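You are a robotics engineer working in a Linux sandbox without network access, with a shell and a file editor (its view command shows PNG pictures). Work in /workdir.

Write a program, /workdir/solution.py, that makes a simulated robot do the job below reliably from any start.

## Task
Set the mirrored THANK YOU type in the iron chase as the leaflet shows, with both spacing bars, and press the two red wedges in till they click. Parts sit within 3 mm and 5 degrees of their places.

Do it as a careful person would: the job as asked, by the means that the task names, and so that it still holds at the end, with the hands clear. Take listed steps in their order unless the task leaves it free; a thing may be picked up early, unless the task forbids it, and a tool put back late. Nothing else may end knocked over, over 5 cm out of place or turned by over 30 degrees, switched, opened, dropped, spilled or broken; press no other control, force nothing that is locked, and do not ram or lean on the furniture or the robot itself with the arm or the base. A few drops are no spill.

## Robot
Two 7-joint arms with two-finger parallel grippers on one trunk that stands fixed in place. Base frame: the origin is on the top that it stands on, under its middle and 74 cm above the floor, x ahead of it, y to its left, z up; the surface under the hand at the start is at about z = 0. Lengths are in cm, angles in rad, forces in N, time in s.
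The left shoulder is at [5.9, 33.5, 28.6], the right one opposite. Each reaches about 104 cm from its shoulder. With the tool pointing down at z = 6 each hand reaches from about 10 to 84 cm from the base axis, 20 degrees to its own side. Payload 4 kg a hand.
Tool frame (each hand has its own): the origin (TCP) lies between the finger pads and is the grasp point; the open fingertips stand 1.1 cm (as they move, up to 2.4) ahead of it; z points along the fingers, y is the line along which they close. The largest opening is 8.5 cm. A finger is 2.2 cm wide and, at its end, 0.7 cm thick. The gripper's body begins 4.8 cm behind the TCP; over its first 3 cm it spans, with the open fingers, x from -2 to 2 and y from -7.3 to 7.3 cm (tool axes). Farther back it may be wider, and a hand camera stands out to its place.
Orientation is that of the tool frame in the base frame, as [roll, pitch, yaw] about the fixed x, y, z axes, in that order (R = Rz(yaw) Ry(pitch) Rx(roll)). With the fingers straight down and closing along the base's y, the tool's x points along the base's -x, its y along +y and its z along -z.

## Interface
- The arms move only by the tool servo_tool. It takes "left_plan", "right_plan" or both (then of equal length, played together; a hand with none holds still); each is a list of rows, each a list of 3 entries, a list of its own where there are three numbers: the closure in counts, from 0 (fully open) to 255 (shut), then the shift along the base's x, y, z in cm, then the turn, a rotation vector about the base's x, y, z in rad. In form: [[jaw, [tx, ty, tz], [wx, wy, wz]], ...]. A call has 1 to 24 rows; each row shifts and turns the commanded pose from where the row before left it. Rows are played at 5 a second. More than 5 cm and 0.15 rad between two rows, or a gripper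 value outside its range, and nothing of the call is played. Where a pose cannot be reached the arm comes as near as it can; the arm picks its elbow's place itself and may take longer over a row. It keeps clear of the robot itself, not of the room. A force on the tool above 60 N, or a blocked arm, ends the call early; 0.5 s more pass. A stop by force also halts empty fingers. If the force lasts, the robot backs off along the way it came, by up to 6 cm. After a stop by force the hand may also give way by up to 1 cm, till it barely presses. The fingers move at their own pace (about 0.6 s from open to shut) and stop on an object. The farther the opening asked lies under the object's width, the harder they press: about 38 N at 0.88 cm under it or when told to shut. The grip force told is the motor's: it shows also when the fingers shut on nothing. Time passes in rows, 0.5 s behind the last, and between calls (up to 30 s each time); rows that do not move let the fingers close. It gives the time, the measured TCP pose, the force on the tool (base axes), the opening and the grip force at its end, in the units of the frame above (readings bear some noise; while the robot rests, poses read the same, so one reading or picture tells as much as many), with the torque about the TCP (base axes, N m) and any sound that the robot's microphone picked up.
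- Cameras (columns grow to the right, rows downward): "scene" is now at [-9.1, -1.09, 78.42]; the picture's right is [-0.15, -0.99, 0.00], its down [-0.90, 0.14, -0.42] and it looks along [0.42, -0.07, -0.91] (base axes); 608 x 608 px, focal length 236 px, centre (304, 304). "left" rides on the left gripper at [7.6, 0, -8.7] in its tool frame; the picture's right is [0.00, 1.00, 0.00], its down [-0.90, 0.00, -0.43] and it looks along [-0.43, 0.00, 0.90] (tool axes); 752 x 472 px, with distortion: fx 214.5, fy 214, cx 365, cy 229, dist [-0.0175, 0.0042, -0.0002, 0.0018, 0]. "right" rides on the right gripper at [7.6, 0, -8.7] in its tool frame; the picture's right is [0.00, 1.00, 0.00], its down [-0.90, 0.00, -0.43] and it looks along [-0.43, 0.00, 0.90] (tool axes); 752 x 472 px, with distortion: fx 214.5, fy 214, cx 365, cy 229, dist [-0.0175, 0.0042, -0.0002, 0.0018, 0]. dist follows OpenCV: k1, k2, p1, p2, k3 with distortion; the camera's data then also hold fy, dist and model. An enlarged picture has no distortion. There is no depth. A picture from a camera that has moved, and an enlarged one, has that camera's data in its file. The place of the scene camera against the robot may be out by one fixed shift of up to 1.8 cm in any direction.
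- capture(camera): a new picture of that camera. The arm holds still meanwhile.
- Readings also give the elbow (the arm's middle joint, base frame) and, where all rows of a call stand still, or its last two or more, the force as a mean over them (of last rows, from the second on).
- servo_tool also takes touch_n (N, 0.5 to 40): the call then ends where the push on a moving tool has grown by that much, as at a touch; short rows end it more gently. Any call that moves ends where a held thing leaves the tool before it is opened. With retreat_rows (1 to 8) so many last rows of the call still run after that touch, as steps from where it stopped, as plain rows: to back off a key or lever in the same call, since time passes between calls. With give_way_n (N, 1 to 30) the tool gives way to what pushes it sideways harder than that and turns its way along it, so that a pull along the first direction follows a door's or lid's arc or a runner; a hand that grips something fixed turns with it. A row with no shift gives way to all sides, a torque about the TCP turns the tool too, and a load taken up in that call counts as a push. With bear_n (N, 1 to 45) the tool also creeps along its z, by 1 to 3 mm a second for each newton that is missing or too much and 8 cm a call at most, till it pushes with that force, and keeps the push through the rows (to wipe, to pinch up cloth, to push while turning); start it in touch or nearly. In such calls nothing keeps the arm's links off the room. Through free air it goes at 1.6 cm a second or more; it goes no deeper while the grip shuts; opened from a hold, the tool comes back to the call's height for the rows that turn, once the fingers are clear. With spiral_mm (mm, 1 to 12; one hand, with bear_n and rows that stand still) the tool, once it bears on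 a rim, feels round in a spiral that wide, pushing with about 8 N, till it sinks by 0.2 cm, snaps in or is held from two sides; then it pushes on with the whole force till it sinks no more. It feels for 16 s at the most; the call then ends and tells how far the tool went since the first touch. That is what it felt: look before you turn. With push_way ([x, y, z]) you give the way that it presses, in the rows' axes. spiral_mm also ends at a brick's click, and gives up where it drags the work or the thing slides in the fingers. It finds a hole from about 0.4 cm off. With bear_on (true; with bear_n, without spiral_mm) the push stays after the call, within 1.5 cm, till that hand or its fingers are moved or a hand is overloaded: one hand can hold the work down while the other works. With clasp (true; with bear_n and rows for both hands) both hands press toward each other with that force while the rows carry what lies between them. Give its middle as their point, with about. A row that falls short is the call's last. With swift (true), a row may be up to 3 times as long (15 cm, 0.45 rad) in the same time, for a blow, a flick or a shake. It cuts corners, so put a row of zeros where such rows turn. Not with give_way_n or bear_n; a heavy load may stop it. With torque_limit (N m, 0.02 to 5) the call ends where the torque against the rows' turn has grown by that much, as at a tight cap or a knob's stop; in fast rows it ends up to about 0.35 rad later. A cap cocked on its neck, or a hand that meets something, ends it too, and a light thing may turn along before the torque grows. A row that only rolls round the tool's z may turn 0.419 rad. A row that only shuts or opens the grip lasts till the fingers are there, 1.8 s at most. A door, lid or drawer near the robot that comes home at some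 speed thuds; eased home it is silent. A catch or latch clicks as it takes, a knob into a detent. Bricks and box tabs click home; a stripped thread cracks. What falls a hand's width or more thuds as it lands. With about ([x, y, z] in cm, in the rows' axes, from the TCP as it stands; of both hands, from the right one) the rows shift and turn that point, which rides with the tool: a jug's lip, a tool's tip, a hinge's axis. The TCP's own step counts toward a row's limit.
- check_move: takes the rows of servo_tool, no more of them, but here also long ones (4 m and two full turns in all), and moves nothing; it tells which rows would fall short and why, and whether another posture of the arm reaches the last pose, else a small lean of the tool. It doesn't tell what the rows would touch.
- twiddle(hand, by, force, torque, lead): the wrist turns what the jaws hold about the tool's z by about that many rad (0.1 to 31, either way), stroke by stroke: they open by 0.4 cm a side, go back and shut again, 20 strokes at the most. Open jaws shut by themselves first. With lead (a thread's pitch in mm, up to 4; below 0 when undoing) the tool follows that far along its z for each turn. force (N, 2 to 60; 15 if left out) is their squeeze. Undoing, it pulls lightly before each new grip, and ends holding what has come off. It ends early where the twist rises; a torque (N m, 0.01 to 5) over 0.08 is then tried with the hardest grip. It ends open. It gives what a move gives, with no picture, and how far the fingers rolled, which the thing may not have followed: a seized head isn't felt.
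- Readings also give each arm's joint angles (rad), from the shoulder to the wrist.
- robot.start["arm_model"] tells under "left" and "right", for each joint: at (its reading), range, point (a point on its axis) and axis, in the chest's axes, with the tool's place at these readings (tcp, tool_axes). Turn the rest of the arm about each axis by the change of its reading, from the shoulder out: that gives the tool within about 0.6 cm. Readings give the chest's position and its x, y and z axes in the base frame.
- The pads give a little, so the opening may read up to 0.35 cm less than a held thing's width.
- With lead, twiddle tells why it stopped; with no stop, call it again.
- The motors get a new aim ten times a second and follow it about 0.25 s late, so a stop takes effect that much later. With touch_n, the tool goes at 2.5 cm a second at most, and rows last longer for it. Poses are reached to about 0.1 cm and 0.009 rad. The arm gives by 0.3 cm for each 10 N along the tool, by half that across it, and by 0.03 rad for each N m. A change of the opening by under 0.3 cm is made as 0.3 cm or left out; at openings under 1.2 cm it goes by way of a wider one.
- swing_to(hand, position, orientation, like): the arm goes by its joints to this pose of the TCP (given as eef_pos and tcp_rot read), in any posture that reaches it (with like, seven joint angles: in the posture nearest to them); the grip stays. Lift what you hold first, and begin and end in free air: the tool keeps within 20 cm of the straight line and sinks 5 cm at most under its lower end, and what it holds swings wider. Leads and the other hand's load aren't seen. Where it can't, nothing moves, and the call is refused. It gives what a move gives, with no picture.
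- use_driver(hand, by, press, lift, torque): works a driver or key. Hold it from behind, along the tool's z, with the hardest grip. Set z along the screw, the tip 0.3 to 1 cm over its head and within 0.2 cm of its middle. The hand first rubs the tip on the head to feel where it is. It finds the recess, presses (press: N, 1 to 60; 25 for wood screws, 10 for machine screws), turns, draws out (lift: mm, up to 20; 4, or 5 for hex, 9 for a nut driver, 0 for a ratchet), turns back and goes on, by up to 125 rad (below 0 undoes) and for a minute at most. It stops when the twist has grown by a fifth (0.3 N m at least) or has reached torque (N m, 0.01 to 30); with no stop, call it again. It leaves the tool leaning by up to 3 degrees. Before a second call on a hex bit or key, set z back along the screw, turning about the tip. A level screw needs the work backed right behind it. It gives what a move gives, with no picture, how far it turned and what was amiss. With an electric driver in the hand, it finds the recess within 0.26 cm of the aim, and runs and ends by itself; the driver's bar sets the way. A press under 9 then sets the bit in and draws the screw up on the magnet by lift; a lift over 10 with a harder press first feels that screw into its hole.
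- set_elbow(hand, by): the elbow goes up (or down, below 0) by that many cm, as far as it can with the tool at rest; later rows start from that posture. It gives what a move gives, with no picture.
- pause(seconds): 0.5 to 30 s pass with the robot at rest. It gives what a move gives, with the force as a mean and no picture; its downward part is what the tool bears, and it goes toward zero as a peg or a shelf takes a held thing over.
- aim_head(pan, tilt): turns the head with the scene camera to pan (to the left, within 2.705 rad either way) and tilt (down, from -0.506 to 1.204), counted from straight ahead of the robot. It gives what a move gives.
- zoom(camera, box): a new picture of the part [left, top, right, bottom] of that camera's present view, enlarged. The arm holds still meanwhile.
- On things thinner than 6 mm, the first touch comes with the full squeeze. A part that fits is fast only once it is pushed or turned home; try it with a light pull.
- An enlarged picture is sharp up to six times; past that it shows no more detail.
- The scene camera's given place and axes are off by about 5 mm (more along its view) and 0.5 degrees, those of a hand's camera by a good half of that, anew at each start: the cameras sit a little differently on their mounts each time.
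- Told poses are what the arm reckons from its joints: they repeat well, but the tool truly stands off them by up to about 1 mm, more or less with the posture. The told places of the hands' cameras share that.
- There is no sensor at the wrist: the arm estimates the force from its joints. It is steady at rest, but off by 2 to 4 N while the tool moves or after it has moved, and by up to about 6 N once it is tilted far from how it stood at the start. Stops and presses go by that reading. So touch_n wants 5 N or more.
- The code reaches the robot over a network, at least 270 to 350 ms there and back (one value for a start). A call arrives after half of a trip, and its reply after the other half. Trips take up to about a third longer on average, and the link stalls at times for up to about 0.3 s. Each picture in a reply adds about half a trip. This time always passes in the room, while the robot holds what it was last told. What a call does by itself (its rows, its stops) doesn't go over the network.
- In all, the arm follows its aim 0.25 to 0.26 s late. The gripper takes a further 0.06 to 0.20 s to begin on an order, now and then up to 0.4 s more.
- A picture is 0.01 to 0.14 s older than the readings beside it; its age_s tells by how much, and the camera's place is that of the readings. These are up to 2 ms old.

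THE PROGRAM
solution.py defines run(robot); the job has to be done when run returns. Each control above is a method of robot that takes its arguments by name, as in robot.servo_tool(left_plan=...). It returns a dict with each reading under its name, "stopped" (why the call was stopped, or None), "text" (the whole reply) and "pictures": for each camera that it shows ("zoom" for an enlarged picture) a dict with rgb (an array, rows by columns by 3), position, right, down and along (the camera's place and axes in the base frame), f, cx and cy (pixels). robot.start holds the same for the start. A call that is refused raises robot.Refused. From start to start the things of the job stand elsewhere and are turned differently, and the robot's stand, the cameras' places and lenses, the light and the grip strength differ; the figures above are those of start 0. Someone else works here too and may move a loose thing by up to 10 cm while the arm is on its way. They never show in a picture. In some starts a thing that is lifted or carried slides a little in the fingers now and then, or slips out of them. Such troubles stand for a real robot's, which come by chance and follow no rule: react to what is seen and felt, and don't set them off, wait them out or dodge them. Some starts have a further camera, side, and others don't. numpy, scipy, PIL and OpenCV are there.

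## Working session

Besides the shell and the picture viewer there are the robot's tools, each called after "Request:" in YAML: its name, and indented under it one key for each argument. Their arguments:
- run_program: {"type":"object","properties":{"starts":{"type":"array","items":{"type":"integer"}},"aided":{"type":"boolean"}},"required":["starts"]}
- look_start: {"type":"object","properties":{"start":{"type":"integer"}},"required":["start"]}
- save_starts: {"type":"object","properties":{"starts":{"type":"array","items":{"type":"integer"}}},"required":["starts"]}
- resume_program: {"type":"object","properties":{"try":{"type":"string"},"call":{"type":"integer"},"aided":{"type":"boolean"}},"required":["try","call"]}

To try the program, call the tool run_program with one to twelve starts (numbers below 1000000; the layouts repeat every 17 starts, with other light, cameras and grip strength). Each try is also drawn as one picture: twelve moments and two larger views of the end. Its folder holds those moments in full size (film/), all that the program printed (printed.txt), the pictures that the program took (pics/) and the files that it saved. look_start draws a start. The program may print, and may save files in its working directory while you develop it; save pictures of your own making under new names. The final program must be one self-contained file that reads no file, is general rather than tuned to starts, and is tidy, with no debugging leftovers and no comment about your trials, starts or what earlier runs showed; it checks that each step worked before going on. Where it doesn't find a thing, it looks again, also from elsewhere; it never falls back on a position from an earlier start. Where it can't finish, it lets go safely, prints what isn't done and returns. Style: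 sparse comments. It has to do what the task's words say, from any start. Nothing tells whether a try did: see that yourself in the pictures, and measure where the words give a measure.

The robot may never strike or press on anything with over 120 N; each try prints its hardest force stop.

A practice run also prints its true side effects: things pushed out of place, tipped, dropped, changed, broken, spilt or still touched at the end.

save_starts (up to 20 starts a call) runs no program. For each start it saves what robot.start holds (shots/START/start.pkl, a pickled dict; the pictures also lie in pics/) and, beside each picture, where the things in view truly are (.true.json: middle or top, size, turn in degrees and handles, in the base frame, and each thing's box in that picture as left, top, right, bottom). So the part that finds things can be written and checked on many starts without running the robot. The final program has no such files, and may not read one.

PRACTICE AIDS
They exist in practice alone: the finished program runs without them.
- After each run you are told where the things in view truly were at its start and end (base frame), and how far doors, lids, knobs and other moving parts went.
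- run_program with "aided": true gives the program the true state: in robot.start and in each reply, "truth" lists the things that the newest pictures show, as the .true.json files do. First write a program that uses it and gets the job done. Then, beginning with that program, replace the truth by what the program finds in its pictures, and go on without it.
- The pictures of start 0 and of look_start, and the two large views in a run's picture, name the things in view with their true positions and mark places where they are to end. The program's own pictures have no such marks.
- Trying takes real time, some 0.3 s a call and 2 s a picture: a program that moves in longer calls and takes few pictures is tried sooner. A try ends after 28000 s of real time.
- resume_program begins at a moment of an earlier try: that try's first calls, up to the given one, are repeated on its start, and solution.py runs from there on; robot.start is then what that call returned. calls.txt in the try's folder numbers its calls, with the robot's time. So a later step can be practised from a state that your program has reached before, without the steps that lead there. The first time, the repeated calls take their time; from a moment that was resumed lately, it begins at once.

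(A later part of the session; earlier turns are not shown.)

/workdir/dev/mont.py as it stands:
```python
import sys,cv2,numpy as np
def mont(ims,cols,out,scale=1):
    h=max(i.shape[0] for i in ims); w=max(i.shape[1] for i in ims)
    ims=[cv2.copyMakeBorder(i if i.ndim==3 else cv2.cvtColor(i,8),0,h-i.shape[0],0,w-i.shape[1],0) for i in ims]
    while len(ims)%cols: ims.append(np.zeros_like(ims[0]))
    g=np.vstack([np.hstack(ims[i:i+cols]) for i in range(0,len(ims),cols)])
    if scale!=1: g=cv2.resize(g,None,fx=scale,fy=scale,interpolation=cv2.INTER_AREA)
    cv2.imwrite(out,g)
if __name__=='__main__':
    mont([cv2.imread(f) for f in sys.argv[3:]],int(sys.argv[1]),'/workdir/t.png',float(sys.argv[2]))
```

```bash
cd /workdir; sed -n 268,282p src/g_job.py; for r in 023_start52 023_start54; do echo "=== $r"; grep -E "forced|GAVE UP|ROLL|found|fallen|gone|moved|TROUBLE|PLAN|  SET|HEARD" runs/$r/log.txt | cut -c1-230 | awk 'NR>14' ; done | head -190
```

```text
        self.travel(arm, self.tool_at(load, slot, *first[:2], CARRY_Z))
        self.sight_load(arm)
        self.sight_chase(arm)
        level = max(FLOOR + 0.12, slot.tips - load.tips)
        hover = self.tool_at(load, slot, *first[:2], CARRY_Z - 0.5)
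        if level > RIM - 0.35 or twist(hover, arm.aim) > 0.3:
            raise Trouble(f"the {slot.shape.name} has slid too far in the fingers")
        arm.move(hover)
        for count, leg in enumerate(self.way_in(load, slot, level, attempt)):
            arm.feel(*(self.tool_at(load, slot, *place) for place in leg), step=0.4, force=12 if count else 7)
            height = (arm.pose @ inverse(load.grip))[2, 3]
            off = inverse(self.chase @ slot.pose) @ arm.pose @ inverse(load.grip)  #DBG
            log("  leg", np.array(leg[-1]), "at", off[:3, 3] + [0, 0, FLOOR], arm.link.reading[arm.side + "_force"], level=1 if arm.link.reading["stopped"] else 2)  #DBG
            if height > max(leg[-1][2] + 0.25, FLOOR + 0.45):
                log("TROUBLE caught")  #DBG
=== 023_start52
  60  81.5    found heart [13.10 -5.83 0.00 yaw 18.7 tilt 0.0] 0.97 
  60  81.5    found H [13.39 7.60 0.00 yaw -5.9 tilt 0.0] 0.97 
  61  81.5    found T [14.83 -25.34 0.00 yaw -25.9 tilt 0.0] 0.97 
  61  81.5  PLAN K ('left', 0, 0.0) cost 1.5 [39.75 25.09 0.00 yaw -18.0 tilt 0.0] 
  85 121.8  PLAN K ('left', 0, 0.0) cost 0.0 [39.75 25.09 0.00 yaw -18.0 tilt 0.0] 
  95 139.5  TROUBLE forced rim K [32.07 -11.42 3.30 yaw 4.5 tilt 0.0]
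  99 147.5  TROUBLE let fall
 107 155.0~     fallen [ 35.81 -13.14] [([3.4, 2.05, 2.46], 0.97), ([2.46, 2.05, 3.4], 0.81), ([3.4, 2.05, 2.46], 0.77)]
 107 155.0~     fallen [35.06 -6.64] [([2.46, 2.05, 3.4], 0.43), ([3.4, 2.05, 2.46], 0.41), ([2.46, 2.05, 3.4], 0.39)]
 107 155.0~     fallen [35.06  0.61] [([2.46, 2.05, 3.4], 0.5), ([2.46, 2.05, 3.4], 0.49), ([3.4, 2.05, 2.46], 0.47)]
 107 155.0    found K [35.68 -13.05 0.00 yaw 4.9 tilt 0.0] 0.97 TUMBLED [3.4  2.05 2.46]
 107 155.0  ROLL K [3.4  2.05 2.46] ('right', 1, -0.75) [35.68 -13.05 0.00 yaw 4.9 tilt 0.0] 3.6
 116 175.9~     fallen [ 35.68 -13.05] [([2.46, 2.05, 3.4], 0.91), ([3.4, 2.05, 2.46], 0.61), ([3.4, 2.46, 2.3], 0.53)]
 116 175.9  TROUBLE the K has moved
 123 185.0  ROLL K [2.46 2.05 3.4 ] ('right', 1, -0.6) [35.08 -9.07 0.80 yaw 4.9 tilt 0.0] 3.0
 128 193.2~     fallen [35.08 -9.07] [([3.4, 2.05, 2.46], 0.71), ([3.4, 2.05, 2.46], 0.54), ([3.4, 2.46, 2.3], 0.51)]
 128 193.2  TROUBLE the K has moved
 135 201.9    found wedge [36.06 -12.58 0.00 yaw 4.7 tilt 0.0] 0.72 
 136 201.9~     fallen [31.02 -9.33] [([3.4, 2.05, 2.46], 0.42), ([3.4, 2.05, 2.46], 0.41), ([3.4, 2.05, 2.46], 0.38)]
 136 201.9~     fallen [25.52 -8.08] [([3.4, 2.46, 2.3], 0.77), ([2.46, 2.05, 3.4], 0.75), ([3.4, 2.05, 2.46], 0.71)]
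 136 201.9~     fallen [37.27 -6.58] [([3.4, 2.46, 2.3], 0.49), ([3.4, 2.05, 2.46], 0.48), ([3.4, 2.05, 2.46], 0.48)]
 136 201.9~     fallen [25.52 -3.33] [([3.4, 2.05, 2.46], 0.67), ([3.4, 2.46, 2.3], 0.65), ([2.46, 2.05, 3.4], 0.59)]
 136 201.9~     fallen [27.02  3.67] [([3.4, 2.46, 2.3], 0.48), ([3.4, 2.46, 2.3], 0.44), ([3.4, 2.05, 2.46], 0.43)]
 136 201.9~     fallen [36.52  3.67] [([3.4, 2.05, 2.46], 0.48), ([3.4, 2.05, 2.46], 0.47), ([3.4, 2.46, 2.3], 0.47)]
 136 201.9    found K [26.18 -7.88 1.80 yaw -92.2 tilt 0.0] 0.77 TUMBLED [3.4  2.46 2.3 ]
 136 201.9  ROLL K [3.4  2.46 2.3 ] ('left', 1, 0.6) [26.18 -7.88 1.80 yaw 87.8 tilt 0.0] 8.0
 142 222.5~     fallen [26.18 -7.88] [([3.4, 2.05, 2.46], 0.48), ([3.4, 2.46, 2.3], 0.47), ([3.4, 2.46, 2.3], 0.47)]
 142 222.5    gone ('K', 0.47826087474823)
 142 222.5  TROUBLE the K is not where it was
 152 235.2~     fallen [ 35.74 -12.85] [([3.4, 2.05, 2.46], 0.84), ([3.4, 2.05, 2.46], 0.72), ([3.4, 2.05, 2.46], 0.65)]
 152 235.2~     fallen [31.74 -1.35] [([2.46, 2.05, 3.4], 0.2), ([3.4, 2.05, 2.46], 0.2), ([3.4, 2.46, 2.3], 0.14)]
 152 235.2    found K [35.71 -13.15 0.00 yaw 4.9 tilt 0.0] 0.84 TUMBLED [3.4  2.05 2.46]
 152 235.2  ROLL K [3.4  2.05 2.46] ('right', 1, -0.6) [35.71 -13.15 0.00 yaw 4.9 tilt 0.0] 6.9
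 160 252.5~     fallen [ 35.71 -13.15] [([2.46, 2.05, 3.4], 0.69), ([2.46, 2.05, 3.4], 0.68), ([2.46, 2.05, 3.4], 0.59)]
 160 252.5  TROUBLE the K has moved
 169 261.4~     fallen [36.16 -8.71] [([3.4, 2.05, 2.46], 0.48), ([3.4, 2.46, 2.3], 0.41), ([3.4, 2.46, 2.3], 0.4)]
 169 261.4~     fallen [25.66 -8.46] [([3.4, 2.46, 2.3], 0.63), ([3.4, 2.05, 2.46], 0.6), ([3.4, 2.46, 2.3], 0.54)]
 169 261.4~     fallen [36.91 -0.46] [([2.46, 2.05, 3.4], 0.33), ([2.46, 2.05, 3.4], 0.3), ([3.4, 2.46, 2.3], 0.27)]
 169 261.4  ROLL K [2.46 2.05 3.4 ] ('left', 1, 0.45) [35.28 -10.04 0.80 yaw 4.8 tilt 0.0] 4.2
 177 280.1~     fallen [ 35.28 -10.04] [([3.4, 2.46, 2.3], 0.35), ([3.4, 2.05, 2.46], 0.3), ([3.4, 2.05, 2.46], 0.29)]
 177 280.1    gone ('K', 0.35094335675239563)
 177 280.1  TROUBLE the K is not where it was
 185 289.0~     fallen [ 35.72 -13.21] [([2.46, 2.05, 3.4], 0.89), ([3.4, 2.05, 2.46], 0.88), ([2.46, 2.05, 3.4], 0.78)]
 185 289.0~     fallen [37.22 -4.96] [([2.46, 2.05, 3.4], 0.4), ([2.46, 2.05, 3.4], 0.35), ([2.46, 2.05, 3.4], 0.33)]
 185 289.0~     fallen [37.47 -0.71] [([2.46, 2.05, 3.4], 0.4), ([3.4, 2.46, 2.3], 0.4), ([2.46, 2.05, 3.4], 0.38)]
 185 289.0    found K [36.19 -13.11 0.80 yaw 4.7 tilt 0.0] 0.89 TUMBLED [2.46 2.05 3.4 ]
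 185 289.0  ROLL K [2.46 2.05 3.4 ] ('left', 1, 0.45) [36.19 -13.11 0.80 yaw 4.7 tilt 0.0] 4.2
 189 299.7~     fallen [ 36.19 -13.11] [([2.46, 2.05, 3.4], 0.72), ([3.4, 2.05, 2.46], 0.69), ([2.46, 2.05, 3.4], 0.52)]
 192 306.1  TROUBLE a finger met something at the K
 201 315.4~     fallen [ 35.76 -12.22] [([2.46, 2.05, 3.4], 0.81), ([3.4, 2.05, 2.46], 0.62), ([3.4, 2.46, 2.3], 0.61)]
 201 315.4~     fallen [37.76 -3.72] [([3.4, 2.05, 2.46], 0.42), ([3.4, 2.46, 2.3], 0.39), ([2.46, 2.05, 3.4], 0.39)]
 201 315.4~     fallen [36.76 -0.72] [([3.4, 2.05, 2.46], 0.46), ([3.4, 2.05, 2.46], 0.43), ([3.4, 2.05, 2.46], 0.39)]
 201 315.4    found K [35.70 -13.38 0.80 yaw 4.5 tilt 0.0] 0.81 TUMBLED [2.46 2.05 3.4 ]
 201 315.4  ROLL K [2.46 2.05 3.4 ] ('left', 1, -0.45) [35.70 -13.38 0.80 yaw 4.5 tilt 0.0] 7.6
 208 330.9~     fallen [ 35.7  -13.38] [([3.4, 2.05, 2.46], 0.69), ([2.46, 2.05, 3.4], 0.67), ([2.46, 2.05, 3.4], 0.66)]
 208 330.9  TROUBLE the K has moved
 218 343.9~     fallen [ 35.92 -12.32] [([2.46, 2.05, 3.4], 0.72), ([3.4, 2.46, 2.3], 0.67), ([3.4, 2.46, 2.3], 0.67)]
 218 343.9~     fallen [37.42 -8.82] [([3.4, 2.05, 2.46], 0.51), ([2.46, 2.05, 3.4], 0.49), ([3.4, 2.46, 2.3], 0.48)]
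 218 343.9~     fallen [37.67 -4.07] [([3.4, 2.46, 2.3], 0.38), ([2.46, 2.05, 3.4], 0.38), ([3.4, 2.05, 2.46], 0.37)]
 218 343.9~     fallen [36.42 -0.82] [([3.4, 2.05, 2.46], 0.48), ([3.4, 2.05, 2.46], 0.47), ([3.4, 2.05, 2.46], 0.47)]
 218 343.9  ROLL K [3.4  2.05 2.46] ('right', 1, -0.45) [35.88 -13.08 0.00 yaw 4.1 tilt 0.0] 13.2
 227 365.5~     fallen [ 35.88 -13.08] [([2.46, 2.05, 3.4], 0.68), ([2.46, 2.05, 3.4], 0.65), ([2.46, 2.05, 3.4], 0.56)]
 227 365.5    gone ('K', 0.675555408000946)
 227 365.5  TROUBLE the K is not where it was
 234 374.6    found wedge [36.34 -12.75 0.00 yaw 4.0 tilt 0.0] 0.8 
 236 374.6~     fallen [36.33 -8.81] [([3.4, 2.05, 2.46], 0.53), ([3.4, 2.05, 2.46], 0.51), ([2.46, 2.05, 3.4], 0.49)]
 236 374.6~     fallen [25.33 -8.31] [([3.4, 2.46, 2.3], 0.61), ([3.4, 2.05, 2.46], 0.57), ([2.46, 2.05, 3.4], 0.55)]
 236 374.6~     fallen [37.08 -0.56] [([3.4, 2.46, 2.3], 0.35), ([3.4, 2.46, 2.3], 0.34), ([2.46, 2.05, 3.4], 0.23)]
 240 383.8~     fallen [ 35.83 -12.56] [([3.4, 2.05, 2.46], 0.83), ([2.46, 2.05, 3.4], 0.72), ([2.46, 2.05, 3.4], 0.7)]
 240 383.8~     fallen [23.83 -7.56] [([3.4, 2.46, 2.3], 0.59), ([3.4, 2.46, 2.3], 0.59), ([3.4, 2.05, 2.46], 0.59)]
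 240 383.8~     fallen [36.58 -0.56] [('[38.51 1.55 0.00 yaw 56.6 tilt 0.0]', 0.0), ('[38.38 1.25 0.80 yaw 56.6 tilt 0.0]', 0.0), ('[38.60 0.87 1.80 yaw 46.3 tilt 0.0]', 0.0)]
 240 383.8    found K [35.67 -12.47 0.80 yaw 4.4 tilt 0.0] 0.83 TUMBLED [3.4  2.05 2.46]
 240 383.8  ROLL K [3.4  2.05 2.46] ('right', 1, 0.45) [35.67 -12.47 0.80 yaw 4.4 tilt 0.0] 15.8
 246 397.6~     fallen [ 35.67 -12.47] [([3.4, 2.46, 2.3], 0.7), ([3.4, 2.46, 2.3], 0.64), ([2.46, 2.05, 3.4], 0.52)]
 246 397.6  TROUBLE the K has moved
 255 409.0~     fallen [35.88 -8.44] [([3.4, 2.46, 2.3], 0.43), ([3.4, 2.46, 2.3], 0.4), ([2.46, 2.05, 3.4], 0.4)]
 255 409.0~     fallen [25.38 -8.19] [([3.4, 2.46, 2.3], 0.54), ([2.46, 2.05, 3.4], 0.51), ([3.4, 2.05, 2.46], 0.51)]
 255 409.0~     fallen [36.88  0.06] [([3.4, 2.46, 2.3], 0.32), ([2.46, 2.05, 3.4], 0.3), ([3.4, 2.46, 2.3], 0.29)]
 255 409.0  ROLL K [3.4  2.46 2.3 ] ('right', 1, -0.75) [36.20 -13.47 0.80 yaw 4.2 tilt 0.0] 19.0
 259 419.6~     fallen [ 36.2  -13.47] [([3.4, 2.05, 2.46], 0.85), ([2.46, 2.05, 3.4], 0.68), ([3.4, 2.05, 2.46], 0.68)]
 259 419.6  TROUBLE the K has moved
 267 430.3~     fallen [36.65 -8.4 ] [([3.4, 2.05, 2.46], 0.47), ([3.4, 2.46, 2.3], 0.46), ([3.4, 2.05, 2.46], 0.44)]
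 267 430.3~     fallen [24.65 -7.9 ] [([3.4, 2.46, 2.3], 0.61), ([3.4, 2.05, 2.46], 0.58), ([2.46, 2.05, 3.4], 0.57)]
 267 430.3~     fallen [37.15 -0.65] [([3.4, 2.05, 2.46], 0.35), ([3.4, 2.05, 2.46], 0.35), ([2.46, 2.05, 3.4], 0.23)]
 267 430.3  ROLL K [3.4  2.05 2.46] ('left', 1, 0.45) [35.50 -12.50 0.00 yaw 4.1 tilt 0.0] 21.3
 276 451.4~     fallen [ 35.5 -12.5] [([3.4, 2.05, 2.46], 0.66), ([3.4, 2.46, 2.3], 0.51), ([2.46, 2.05, 3.4], 0.48)]
 276 451.4    gone ('K', 0.65625)
 276 451.4  TROUBLE the K is not where it was
 285 461.7~     fallen [ 35.51 -12.17] [([3.4, 2.46, 2.3], 0.64), ([3.4, 2.46, 2.3], 0.61), ([2.46, 2.05, 3.4], 0.59)]
 285 461.7~     fallen [37.51 -8.42] [([3.4, 2.05, 2.46], 0.56), ([3.4, 2.05, 2.46], 0.54), ([3.4, 2.46, 2.3], 0.54)]
 285 461.7~     fallen [37.51 -3.42] [([3.4, 2.05, 2.46], 0.39), ([3.4, 2.05, 2.46], 0.34), ([3.4, 2.46, 2.3], 0.32)]
 291 471.5~     fallen [ 36.26 -12.67] [([3.4, 2.05, 2.46], 0.86), ([3.4, 2.05, 2.46], 0.77), ([2.46, 2.05, 3.4], 0.75)]
 291 471.5~     fallen [35.76 -8.92] [([3.4, 2.46, 2.3], 0.41), ([3.4, 2.05, 2.46], 0.35), ([3.4, 2.05, 2.46], 0.31)]
 291 471.5~     fallen [37.01 -0.67] [([3.4, 2.46, 2.3], 0.38), ([3.4, 2.46, 2.3], 0.33), ([3.4, 2.05, 2.46], 0.33)]
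 291 471.5    found K [35.88 -13.09 0.00 yaw 4.3 tilt 0.0] 0.86 TUMBLED [3.4  2.05 2.46]
 291 471.5  ROLL K [3.4  2.05 2.46] ('right', 1, -0.6) [35.88 -13.09 0.00 yaw 4.3 tilt 0.0] 20.9
 299 491.3~     fallen [ 35.88 -13.09] [([2.46, 2.05, 3.4], 0.7), ([2.46, 2.05, 3.4], 0.69), ([3.4, 2.05, 2.46], 0.63)]
 299 491.3  TROUBLE the K has moved
 307 500.6~     fallen [36.08 -8.64] [([3.4, 2.46, 2.3], 0.49), ([3.4, 2.46, 2.3], 0.44), ([2.46, 2.05, 3.4], 0.43)]
 307 500.6~     fallen [25.33 -8.14] [([3.4, 2.46, 2.3], 0.63), ([3.4, 2.05, 2.46], 0.54), ([3.4, 2.46, 2.3], 0.54)]
 307 500.6~     fallen [36.83 -0.39] [([2.46, 2.05, 3.4], 0.31), ([2.46, 2.05, 3.4], 0.29), ([3.4, 2.05, 2.46], 0.24)]
 307 500.6  ROLL K [2.46 2.05 3.4 ] ('right', 1, -0.6) [35.17 -11.08 0.00 yaw 4.0 tilt 0.0] 5.2
 311 511.0~     fallen [ 35.17 -11.08] [([3.4, 2.05, 2.46], 0.71), ('[35.20 -9.82 1.12 yaw 61.2 tilt 37.4]', 0.58), ([2.46, 2.05, 3.4], 0.55)]
 311 511.0  TROUBLE the K has moved
 320 522.1~     fallen [ 36.36 -12.11] [([3.4, 2.05, 2.46], 0.92), ([3.4, 2.05, 2.46], 0.9), ([3.4, 2.46, 2.3], 0.72)]
 320 522.1~     fallen [36.86 -8.36] [([2.46, 2.05, 3.4], 0.56), ([2.46, 2.05, 3.4], 0.56), ([2.46, 2.05, 3.4], 0.5)]
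 320 522.1~     fallen [25.36 -8.11] [([2.46, 2.05, 3.4], 0.7), ([2.46, 2.05, 3.4], 0.68), ([3.4, 2.46, 2.3], 0.65)]
 320 522.1~     fallen [26.36  1.64] [([3.4, 2.46, 2.3], 0.45), ([3.4, 2.05, 2.46], 0.43), ('[26.39 0.60 1.80 yaw 177.8 tilt 0.0]', 0.42)]
 320 522.1~     fallen [36.61  1.64] [([3.4, 2.46, 2.3], 0.4), ([2.46, 2.05, 3.4], 0.38), ([3.4, 2.46, 2.3], 0.34)]
 320 522.1    found K [36.07 -12.63 0.00 yaw 4.2 tilt 0.0] 0.92 TUMBLED [3.4  2.05 2.46]
 320 522.1  ROLL K [3.4  2.05 2.46] ('left', 1, 0.3) [36.07 -12.63 0.00 yaw 4.2 tilt 0.0] 23.6
 328 544.6~     fallen [ 36.07 -12.63] [([3.4, 2.05, 2.46], 0.74), ([2.46, 2.05, 3.4], 0.56), ([3.4, 2.05, 2.46], 0.49)]
 347 575.2~     fallen [ 45.  -25.5] [([3.4, 2.05, 2.46], 0.52), ([3.4, 2.05, 2.46], 0.48), ([2.46, 2.05, 3.4], 0.48)]
 347 575.2~     fallen [ 34.5 -20.5] [([3.4, 2.46, 2.3], 0.8), ([3.4, 2.05, 2.46], 0.6), ([2.46, 2.05, 3.4], 0.57)]
 347 575.2~     fallen [ 37.75 -10.  ] [([3.4, 2.05, 2.46], 0.57), ('[37.46 -9.28 1.80 yaw -1.8 tilt 0.0]', 0.46), ([3.4, 2.46, 2.3], 0.44)]
 347 575.2~     fallen [ 43.75 -10.  ] [([3.4, 2.05, 2.46], 0.48), ([3.4, 2.46, 2.3], 0.42), ([3.4, 2.46, 2.3], 0.37)]
 347 575.2    found K [34.49 -20.27 0.00 yaw -41.1 tilt 0.0] 0.8 TUMBLED [3.4  2.46 2.3 ]
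 347 575.2  TROUBLE GAVE UP K the K has moved
 347 575.2  PLAN N ('left', 0, 0.0) cost 0.0 [31.97 9.54 0.00 yaw -91.4 tilt 0.0] 
 354 593.9  TROUBLE forced rim N [22.62 1.41 3.30 yaw -49.7 tilt 0.0]
 359 603.2  TROUBLE let fall
 366 609.2~     fallen [29.28  2.47] [([3.4, 2.69, 2.3], 0.45), ([2.69, 2.05, 3.4], 0.41), ([3.4, 2.05, 2.69], 0.4)]
 366 609.2~     fallen [21.78  3.47] [([3.4, 2.05, 2.69], 0.69), ([2.69, 2.05, 3.4], 0.66), ([3.4, 2.69, 2.3], 0.65)]
 370 616.5    found wedge [21.71 3.25 0.00 yaw 56.4 tilt 0.0] 0.7 
 371 616.5~     fallen [30.78  2.72] [([3.4, 2.69, 2.3], 0.36), ([3.4, 2.05, 2.69], 0.36), ([3.4, 2.05, 2.69], 0.34)]
 371 616.5~     fallen [22.53  3.47] [([3.4, 2.05, 2.69], 0.94), ([2.69, 2.05, 3.4], 0.82), ([3.4, 2.05, 2.69], 0.71)]
 371 616.5    found N [21.81 3.45 0.00 yaw 56.4 tilt 0.0] 0.94 TUMBLED [3.4  2.05 2.69]
 371 616.5  ROLL N [3.4  2.05 2.69] ('right', 1, -0.75) [21.81 3.45 0.00 yaw 56.4 tilt 0.0] 4.8
 382 641.0~     fallen [21.81  3.45] [([2.69, 2.05, 3.4], 0.68), ([3.4, 2.69, 2.3], 0.59), ('[20.51 3.91 -0.28 yaw -37.3 tilt 24.5]', 0.58)]
 382 641.0  TROUBLE the N has moved
 390 652.2    found wedge [21.74 4.19 0.00 yaw 56.0 tilt 0.0] 0.8 
 391 652.2~     fallen [28.11 -3.83] [([3.4, 2.69, 2.3], 0.32), ([3.4, 2.69, 2.3], 0.29), ([3.4, 2.69, 2.3], 0.27)]
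 391 652.2~     fallen [27.36  1.42] [([2.69, 2.05, 3.4], 0.42), ([3.4, 2.69, 2.3], 0.36), ([2.69, 2.05, 3.4], 0.33)]
 391 652.2  ROLL N [2.69 2.05 3.4 ] ('right', 1, -0.6) [18.60 5.33 0.80 yaw 56.2 tilt 0.0] 3.0
 395 661.5~     fallen [18.6   5.33] [([3.4, 2.05, 2.69], 0.65), ([3.4, 2.05, 2.69], 0.56), ([3.4, 2.69, 2.3], 0.54)]
 395 661.5    gone ('N', 0.652777910232544)
 395 661.5  TROUBLE the N is not where it was
 403 670.7~     fallen [25.75 -5.51] [([3.4, 2.69, 2.3], 0.54), ([3.4, 2.05, 2.69], 0.52), ([3.4, 2.05, 2.69], 0.51)]
 403 670.7~     fallen [21.75  4.24] [([3.4, 2.05, 2.69], 0.74), ([3.4, 2.05, 2.69], 0.65), ([3.4, 2.69, 2.3], 0.56)]
 409 678.5~     fallen [22.75 -6.26] [([2.69, 2.05, 3.4], 0.48), ([3.4, 2.05, 2.69], 0.42), ([2.69, 2.05, 3.4], 0.38)]
 409 678.5~     fallen [21.5   3.99] [([3.4, 2.05, 2.69], 0.79), ([3.4, 2.69, 2.3], 0.7), ([3.4, 2.05, 2.69], 0.63)]
 415 687.3~     fallen [24.75 -6.26] [([2.69, 2.05, 3.4], 0.53), ([3.4, 2.05, 2.69], 0.53), ([3.4, 2.05, 2.69], 0.52)]
 415 687.3~     fallen [6.   1.24] [([2.69, 2.05, 3.4], 0.37), ([3.4, 2.05, 2.69], 0.34), ([3.4, 2.69, 2.3], 0.32)]
 415 687.3~     fallen [26.    1.74] [([3.4, 2.69, 2.3], 0.33), ([3.4, 2.05, 2.69], 0.3), ([3.4, 2.69, 2.3], 0.28)]
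 415 687.3  TROUBLE GAVE UP N lost N
 415 687.3  PLAN A ('left', 0, 0.0) cost 0.0 [41.77 -16.66 0.00 yaw -56.5 tilt 0.0] 
 426 711.8  TROUBLE forced side A [25.00 -24.00 1.78 yaw -7.2 tilt 57.3]
 432 726.0  TROUBLE let fall
 443 737.0~     fallen [ 25.5  -35.66] [([2.81, 2.05, 3.4], 0.17), ([3.4, 2.05, 2.81], 0.16), ([3.4, 2.05, 2.81], 0.16)]
 443 737.0~     fallen [ 10.25 -32.41] [([2.81, 2.05, 3.4], 0.29), ([3.4, 2.05, 2.81], 0.24), ([2.81, 2.05, 3.4], 0.24)]
 443 737.0~     fallen [ 23.5  -23.16] [([3.4, 2.05, 2.81], 1.0), ([3.4, 2.05, 2.81], 0.81), ([3.4, 2.05, 2.81], 0.75)]
 443 737.0~     fallen [ 34.25 -20.41] [([3.4, 2.05, 2.81], 0.76), ([3.4, 2.05, 2.81], 0.6), ([3.4, 2.81, 2.3], 0.57)]
 443 737.0    found A [23.39 -23.32 0.00 yaw 80.9 tilt 0.0] 1.0 TUMBLED [3.4  2.05 2.81]
 443 737.0  ROLL A [3.4  2.05 2.81] ('left', 1, 0.75) [23.39 -23.32 0.00 yaw 80.9 tilt 0.0] 3.2
 449 756.0~     fallen [ 23.39 -23.32] [([3.4, 2.05, 2.81], 1.0), ([3.4, 2.05, 2.81], 0.59), ([3.4, 2.05, 2.81], 0.56)]
 465 780.6    found A [24.72 -24.28 0.00 yaw -9.4 tilt 0.0] 0.89 
 467 780.6  PLAN A ('left', 0, 0.15) cost 1.9 [24.72 -24.28 0.00 yaw -9.4 tilt 0.0] 
 489 816.4    SET A [-0.11 -0.00 -0.01 yaw 0.3 tilt 0.1] 0.96
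 489 816.4  PLAN H ('left', 0, 0.0) cost 0.0 [13.39 7.60 0.00 yaw -5.9 tilt 0.0] 
 497 830.6  TROUBLE forced in H [30.71 -6.95 3.40 yaw -1.8 tilt 0.0]
 502 839.6  TROUBLE let fall
 511 848.6~     fallen [ 34.22 -18.96] [([3.4, 2.05, 2.61], 0.66), ([3.4, 2.05, 2.61], 0.63), ([3.4, 2.61, 2.3], 0.45)]
 511 848.6~     fallen [42.97 -9.21] [([3.4, 2.05, 2.61], 0.34), ([3.4, 2.05, 2.61], 0.28), ([2.61, 2.05, 3.4], 0.24)]
 511 848.6~     fallen [30.47 -4.71] [('[30.55 -6.91 0.65 yaw -1.1 tilt 2.7]', 0.9), ('[30.55 -6.91 0.65 yaw -1.1 tilt 2.7]', 0.9), ('[30.55 -6.91 0.65 yaw -1.1 tilt 2.7]', 0.9)]
 511 848.6~     fallen [34.47 -0.96] [([3.4, 2.61, 2.3], 0.84), ([2.61, 2.05, 3.4], 0.76), ([3.4, 2.61, 2.3], 0.68)]
 511 848.6~     fallen [21.97  3.29] [([3.4, 2.05, 2.61], 0.77), ([3.4, 2.61, 2.3], 0.76), ([3.4, 2.05, 2.61], 0.67)]
 511 848.6    found H [30.55 -6.91 0.80 yaw -1.1 tilt 0.0] 0.9 
 511 848.6  PLAN H ('left', 0, 0.15) cost 1.9 [30.55 -6.91 0.80 yaw -1.1 tilt 0.0] 
 533 887.3    SET H [-0.05 -0.01 0.00 yaw 0.1 tilt 0.1] 0.98
 533 887.3  PLAN T ('left', 0, -0.3) cost 4.0 [14.83 -25.34 0.00 yaw -25.9 tilt 0.0] 
 542 901.2  TROUBLE forced by T [32.28 7.55 2.20 yaw 6.3 tilt 0.0]
 546 909.0  TROUBLE let fall
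 555 918.0~     fallen [36.13 -4.39] [([2.36, 2.05, 3.4], 0.73), ([2.36, 2.05, 3.4], 0.69), ([3.4, 2.36, 2.3], 0.67)]
 555 918.0~     fallen [20.88  3.36] [([3.4, 2.05, 2.36], 0.74), ([2.36, 2.05, 3.4], 0.66), ([3.4, 2.36, 2.3], 0.63)]
 555 918.0~     fallen [32.13  7.11] [('[31.98 6.89 0.46 yaw -2.1 tilt 15.3]', 0.98), ('[31.69 7.12 -0.10 yaw -3.5 tilt 11.8]', 0.97), ('[32.00 7.12 0.49 yaw -3.1 tilt 6.3]', 0.96)]
 555 918.0    found T [32.00 7.12 0.49 yaw -3.1 tilt 6.3] 0.96 
 555 918.0  PLAN T ('left', 0, 0.0) cost 1.1 [32.00 7.12 0.49 yaw -3.1 tilt 6.3] 
 559 929.0~     fallen [32.01  7.38] [('[31.89 6.87 0.38 yaw -2.3 tilt 15.4]', 0.9), ('[32.00 6.73 0.76 yaw -1.7 tilt 19.9]', 0.75), ('[32.00 6.73 0.76 yaw -1.7 tilt 19.9]', 0.75)]
 577 957.0    SET T [-0.02 -0.04 0.00 yaw 0.0 tilt 0.0] 0.89
 577 957.0  PLAN bar ('left', 0, 0.0) cost 0.0 [28.77 16.85 0.00 yaw 31.2 tilt 0.0] 
 586 971.9  TROUBLE forced in bar [30.51 -4.80 3.40 yaw 49.7 tilt 0.0]
 591 980.9  TROUBLE let fall
 600 992.4~     fallen [28.26 -7.8 ] [('[30.39 -4.79 1.34 yaw 55.1 tilt 4.5]', 0.95), ('[30.39 -4.79 1.34 yaw 55.1 tilt 4.6]', 0.95), ('[30.14 -4.61 1.36 yaw 55.2 tilt 21.2]', 0.92)]
 600 992.4~     fallen [33.76  0.45] [('[30.39 -4.79 1.34 yaw 55.1 tilt 4.6]', 0.95), ('[30.14 -4.61 1.36 yaw 55.2 tilt 21.2]', 0.92), ('[30.13 -4.84 1.93 yaw 55.2 tilt 18.5]', 0.89)]
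 600 992.4~     fallen [22.01  3.2 ] [('[20.51 3.85 -1.87 yaw -37.8 tilt 43.8]', 0.63), ('[20.97 6.04 -0.83 yaw -44.3 tilt 48.9]', 0.55), ([12.93, 1.3, 1.6], 0.43)]
 600 992.4    found bar [30.39 -4.79 1.34 yaw 55.1 tilt 4.5] 0.95 
 600 992.4  PLAN bar ('left', 0, -0.15) cost 1.9 [30.39 -4.79 1.34 yaw -124.9 tilt 4.5] 
 6051005.6~     fallen [30.39 -4.69] [('[30.38 -4.80 1.36 yaw 55.1 tilt 5.5]', 1.0), ('[30.38 -4.80 1.36 yaw 55.1 tilt 5.5]', 1.0), ('[30.38 -4.80 1.36 yaw 55.1 tilt 5.5]', 1.0)]
 6301044.4    SET bar [-0.05 -0.01 0.00 yaw -0.1 tilt 0.0] 1.0
```

```bash
cd /workdir; cat dev/P.py dev/s2.py dev/f2.py; ls runs/023_start52/pics | head -30; sed -n '/^ 107/,/^ 128/p' runs/023_start52/log.txt | cut -c1-200 | head -40
```

```text
import sys,glob,json,pickle,time,os
sys.path.insert(0,'/workdir/dev')
from mont import mont
for _f in sorted(glob.glob('/workdir/src/*.py')):
    exec(compile(open(_f).read(),_f,'exec'))
def load(f):
    p={k:(np.array(v) if isinstance(v,list) else v) for k,v in json.load(open(f[:-4]+'.json')).items()}
    p['rgb']=cv2.imread(f)[...,::-1].copy(); return p
def draw(s,im=None):
    p=s.picture
    if im is None: im=p.rgb[...,::-1].astype(np.uint8).copy()
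    pts,_,k=s.shape.edges(carry(inverse(s.pose),p.eye))
    for u in p.project(carry(s.pose,pts)): cv2.circle(im,tuple(np.int32(u*16+.5)),16,(255,0,255),-1,cv2.LINE_AA,4)
    if s.edges:
        e=edge_errors(p,s.pose,s.edges)
        for u,x in zip(s.edges['pixels'],e):
            if abs(x)<max(.9,.022*p.scale(s.pose[:3,3])): cv2.circle(im,tuple(np.int32(u*16+.5)),20,(255,255,0),-1,cv2.LINE_AA,4)
    return im

exec(open('/workdir/dev/dbg.py').read())
SH=dict(BLOCKS,bar=BAR,wedge=WEDGE,chase=CHASE)
def rundir(r): return glob.glob(f'/workdir/runs/{r}*')[0] if not os.path.isdir(str(r)) else r
def picfile(r,call):
    r=rundir(r)
    z=[int(l.split()[0]) for l in open(r+'/calls.txt') if l.split()[-1] in('zoom','capture')]
    fs=sorted(f for f in glob.glob(r+'/pics/*.png') if not os.path.basename(f).startswith('000') and (f.endswith('zoom.png') or f.endswith('scene.png')))
    return fs[len(fs)-len(z)+z.index(call)]
def fits(r):
    out=[]
    with open(rundir(r)+'/fits.pkl','rb') as f:
        while True:
            try: out.append(pickle.load(f))
            except EOFError: return out
def pic(r,d):
    p=Picture(load(picfile(r,d['call']))); p.camera,p.told=d['camera'],d['told']
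    p.hide([carry(d['tool'],s) for s in finger_solids(d['width'])]); return p
def shape_of(d):
    sh=copy.copy(SH[d['name']]); sh.neighbours=[(SH[n],m) for n,m in d['among']]; return sh
def overlay(r,d,p=None):
    p=p or pic(r,d)
    if not d['name']: return p.rgb[...,::-1].astype(np.uint8).copy()
    sh=shape_of(d); s=Sighting(sh,d['pose'],d['support'],p,trace_edges(p,sh,d['pose'],max(1.6,.04*p.scale(d['pose'][:3,3]))))
    im=draw(s); cv2.putText(im,f"{d['call']} {d['name']} {d['support']:.2f}",(5,22),0,.7,(255,255,0),2); return im
from P import *
# s2.py cols scale run:call ...
ims=[]
for a in sys.argv[3:]:
    r,c=a.split(':'); c=int(c); F=fits(r)
    ds=[d for d in F if d['call']==c]
    im=overlay(r,max(ds,key=lambda d:d['support'] or 0)) if ds else cv2.imread(picfile(r,c))
    cv2.putText(im,r,(5,460),0,.8,(0,0,255),2); ims.append(im)
mont(ims,int(sys.argv[1]),'/workdir/t.png',float(sys.argv[2]))
from P import *
LEVEL=0
import P; P.LEVEL=0
CASES = [(1,2),(1,4),(8,0),(1,6),(15,6),(13,6),(3,3),(3,4),(13,7),(15,3),(8,5),(3,6)]
def case(s, i, k=0):
    r = f'/workdir/runs/019_start{s}'
    e = pickle.load(open(r + '/drops.pkl', 'rb'))[i]
    return e, (pic(r, e['views'][k]) if k < len(e['views']) else None)
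ims = []
for s, i in CASES:
  for k in range(3):
    e, p = case(s, i, k); t0 = time.time()
    if p is None: continue
    spots = [sp for sp in warm_spots(p, e['target'], 10) if not any(within(SH[n], f, sp) for n, f in e['loose'])]
    res = [r for r in (find_fallen(p, SH[e['name']], sp) for sp in spots) if r]
    if not res: print(s,i,k,'none'); continue
    b = max(res, key=lambda r: r.support)
    print(s, i, k, e['name'], b.shape.size, ps(b.pose), 'z',b.pose[:3,2], [round(r.support, 2) for r in res], round(time.time() - t0, 1))
    if k==0:
        im = draw(b); c = np.int32(p.project(b.pose[:3, 3])); x, y = np.clip(c - [190, 130], 0, [752 - 380, 472 - 260])
        im2 = im[y:y + 260, x:x + 380].copy(); cv2.putText(im2, f"{s}/{i} {e['name']} {b.support:.2f}", (5, 22), 0, .7, (255, 255, 0), 2); ims.append(im2)
mont(ims, 4, '/workdir/t.png')
000_left.json
000_left.png
000_right.json
000_right.png
000_scene.json
000_scene.png
001_zoom.json
001_zoom.png
002_zoom.json
002_zoom.png
003_zoom.json
003_zoom.png
004_zoom.json
004_zoom.png
005_zoom.json
005_zoom.png
006_zoom.json
006_zoom.png
007_zoom.json
007_zoom.png
009_zoom.json
009_zoom.png
010_zoom.json
010_zoom.png
011_zoom.json
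011_zoom.png
012_zoom.json
012_zoom.png
013_zoom.json
013_zoom.png
 107 155.0~     fallen [ 35.81 -13.14] [([3.4, 2.05, 2.46], 0.97), ([2.46, 2.05, 3.4], 0.81), ([3.4, 2.05, 2.46], 0.77)]
 107 155.0~     fallen [35.06 -6.64] [([2.46, 2.05, 3.4], 0.43), ([3.4, 2.05, 2.46], 0.41), ([2.46, 2.05, 3.4], 0.39)]
 107 155.0~     fallen [35.06  0.61] [([2.46, 2.05, 3.4], 0.5), ([2.46, 2.05, 3.4], 0.49), ([3.4, 2.05, 2.46], 0.47)]
 107 155.0    found K [35.68 -13.05 0.00 yaw 4.9 tilt 0.0] 0.97 TUMBLED [3.4  2.05 2.46]
 107 155.0  ROLL K [3.4  2.05 2.46] ('right', 1, -0.75) [35.68 -13.05 0.00 yaw 4.9 tilt 0.0] 3.6
 108 155.0~    go left [46.68 28.   42.  ] cost 0.0 top 42.0
 109 164.3~    miss [-0.14 -0.8   0.01] [ 1.06  0.28  0.93  1.48 -0.23  1.49  0.25]
 110 166.1~    miss [-0.41 -0.2  -0.09] [ 0.82  0.32  1.04  1.25 -0.28  1.73  0.28]
 111 166.1~    go right [ 35.61 -12.22   7.91] cost 0.0 top 42.0
 112 169.2~    miss [-0.01  0.46 -0.58] [-0.27  0.23 -0.1   1.52  0.22  1.35  0.12]
 113 171.5~    miss [-0.01  0.04  0.06] [ 0.11  0.24 -0.34  1.9   0.5   1.22  0.09]
 114 174.3~    miss [-0.1   0.23 -0.55] [ 0.69  0.93 -0.48  1.64  0.72  1.46  0.12]
 115 175.9~    elbow -10.2 by 30.0 [28.32, -9.5, 55.5] [ 0.83  0.88 -0.24  1.65  0.6   1.36  0.25]
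 116 175.9~     fallen [ 35.68 -13.05] [([2.46, 2.05, 3.4], 0.91), ([3.4, 2.05, 2.46], 0.61), ([3.4, 2.46, 2.3], 0.53)]
 116 175.9~   close K [35.08 -9.07 0.80 yaw 4.9 tilt 0.0] 0.91
 116 175.9  TROUBLE the K has moved
 118 180.0~    miss [-0.08 -0.03  0.49] [ 0.83  0.86 -0.25  1.65  0.59  1.38  0.26]
 119 180.0~    go right [ 32.33 -14.5   16.  ] cost 0.0 top 16.0
 120 182.6~    miss [ 0.54 -0.72  0.36] [ 0.67  0.52 -0.24  1.92  0.44  1.06  0.01]
 121 185.0~    miss [ 0.31  0.36 -0.03] [ 0.43  0.26 -0.22  2.11  0.09  0.78 -0.09]
 123 185.0~     id [ 36.11 -12.87] [('star', 0.4), ('T', 0.4), ('heart', 0.39), ('wedge', 0.61), ('bar', 0.28)] [('star', 0.38), ('T', 0.21), ('heart', 0.4), ('wedge', 0.55)]
 123 185.0  ROLL K [2.46 2.05 3.4 ] ('right', 1, -0.6) [35.08 -9.07 0.80 yaw 4.9 tilt 0.0] 3.0
 124 185.0~    go right [35.02 -8.34  9.8 ] cost 0.0 top 16.0
 126 191.0~    miss [0.33 0.37 0.38] [ 0.64  0.48 -0.26  1.93  0.38  0.99  0.02]
 127 193.2~    miss [ 0.05  0.28 -0.11] [ 0.81  0.8  -0.3   1.64  0.55  1.32  0.28]
 128 193.2~     fallen [35.08 -9.07] [([3.4, 2.05, 2.46], 0.71), ([3.4, 2.05, 2.46], 0.54), ([3.4, 2.46, 2.3], 0.51)]
```

```bash
cd /workdir/dev; python3 s2.py 3 0.8 023_start52:107 023_start52:116 023_start52:128 023_start52:189 023_start52:371 023_start52:382
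```

```text
(no output)
```

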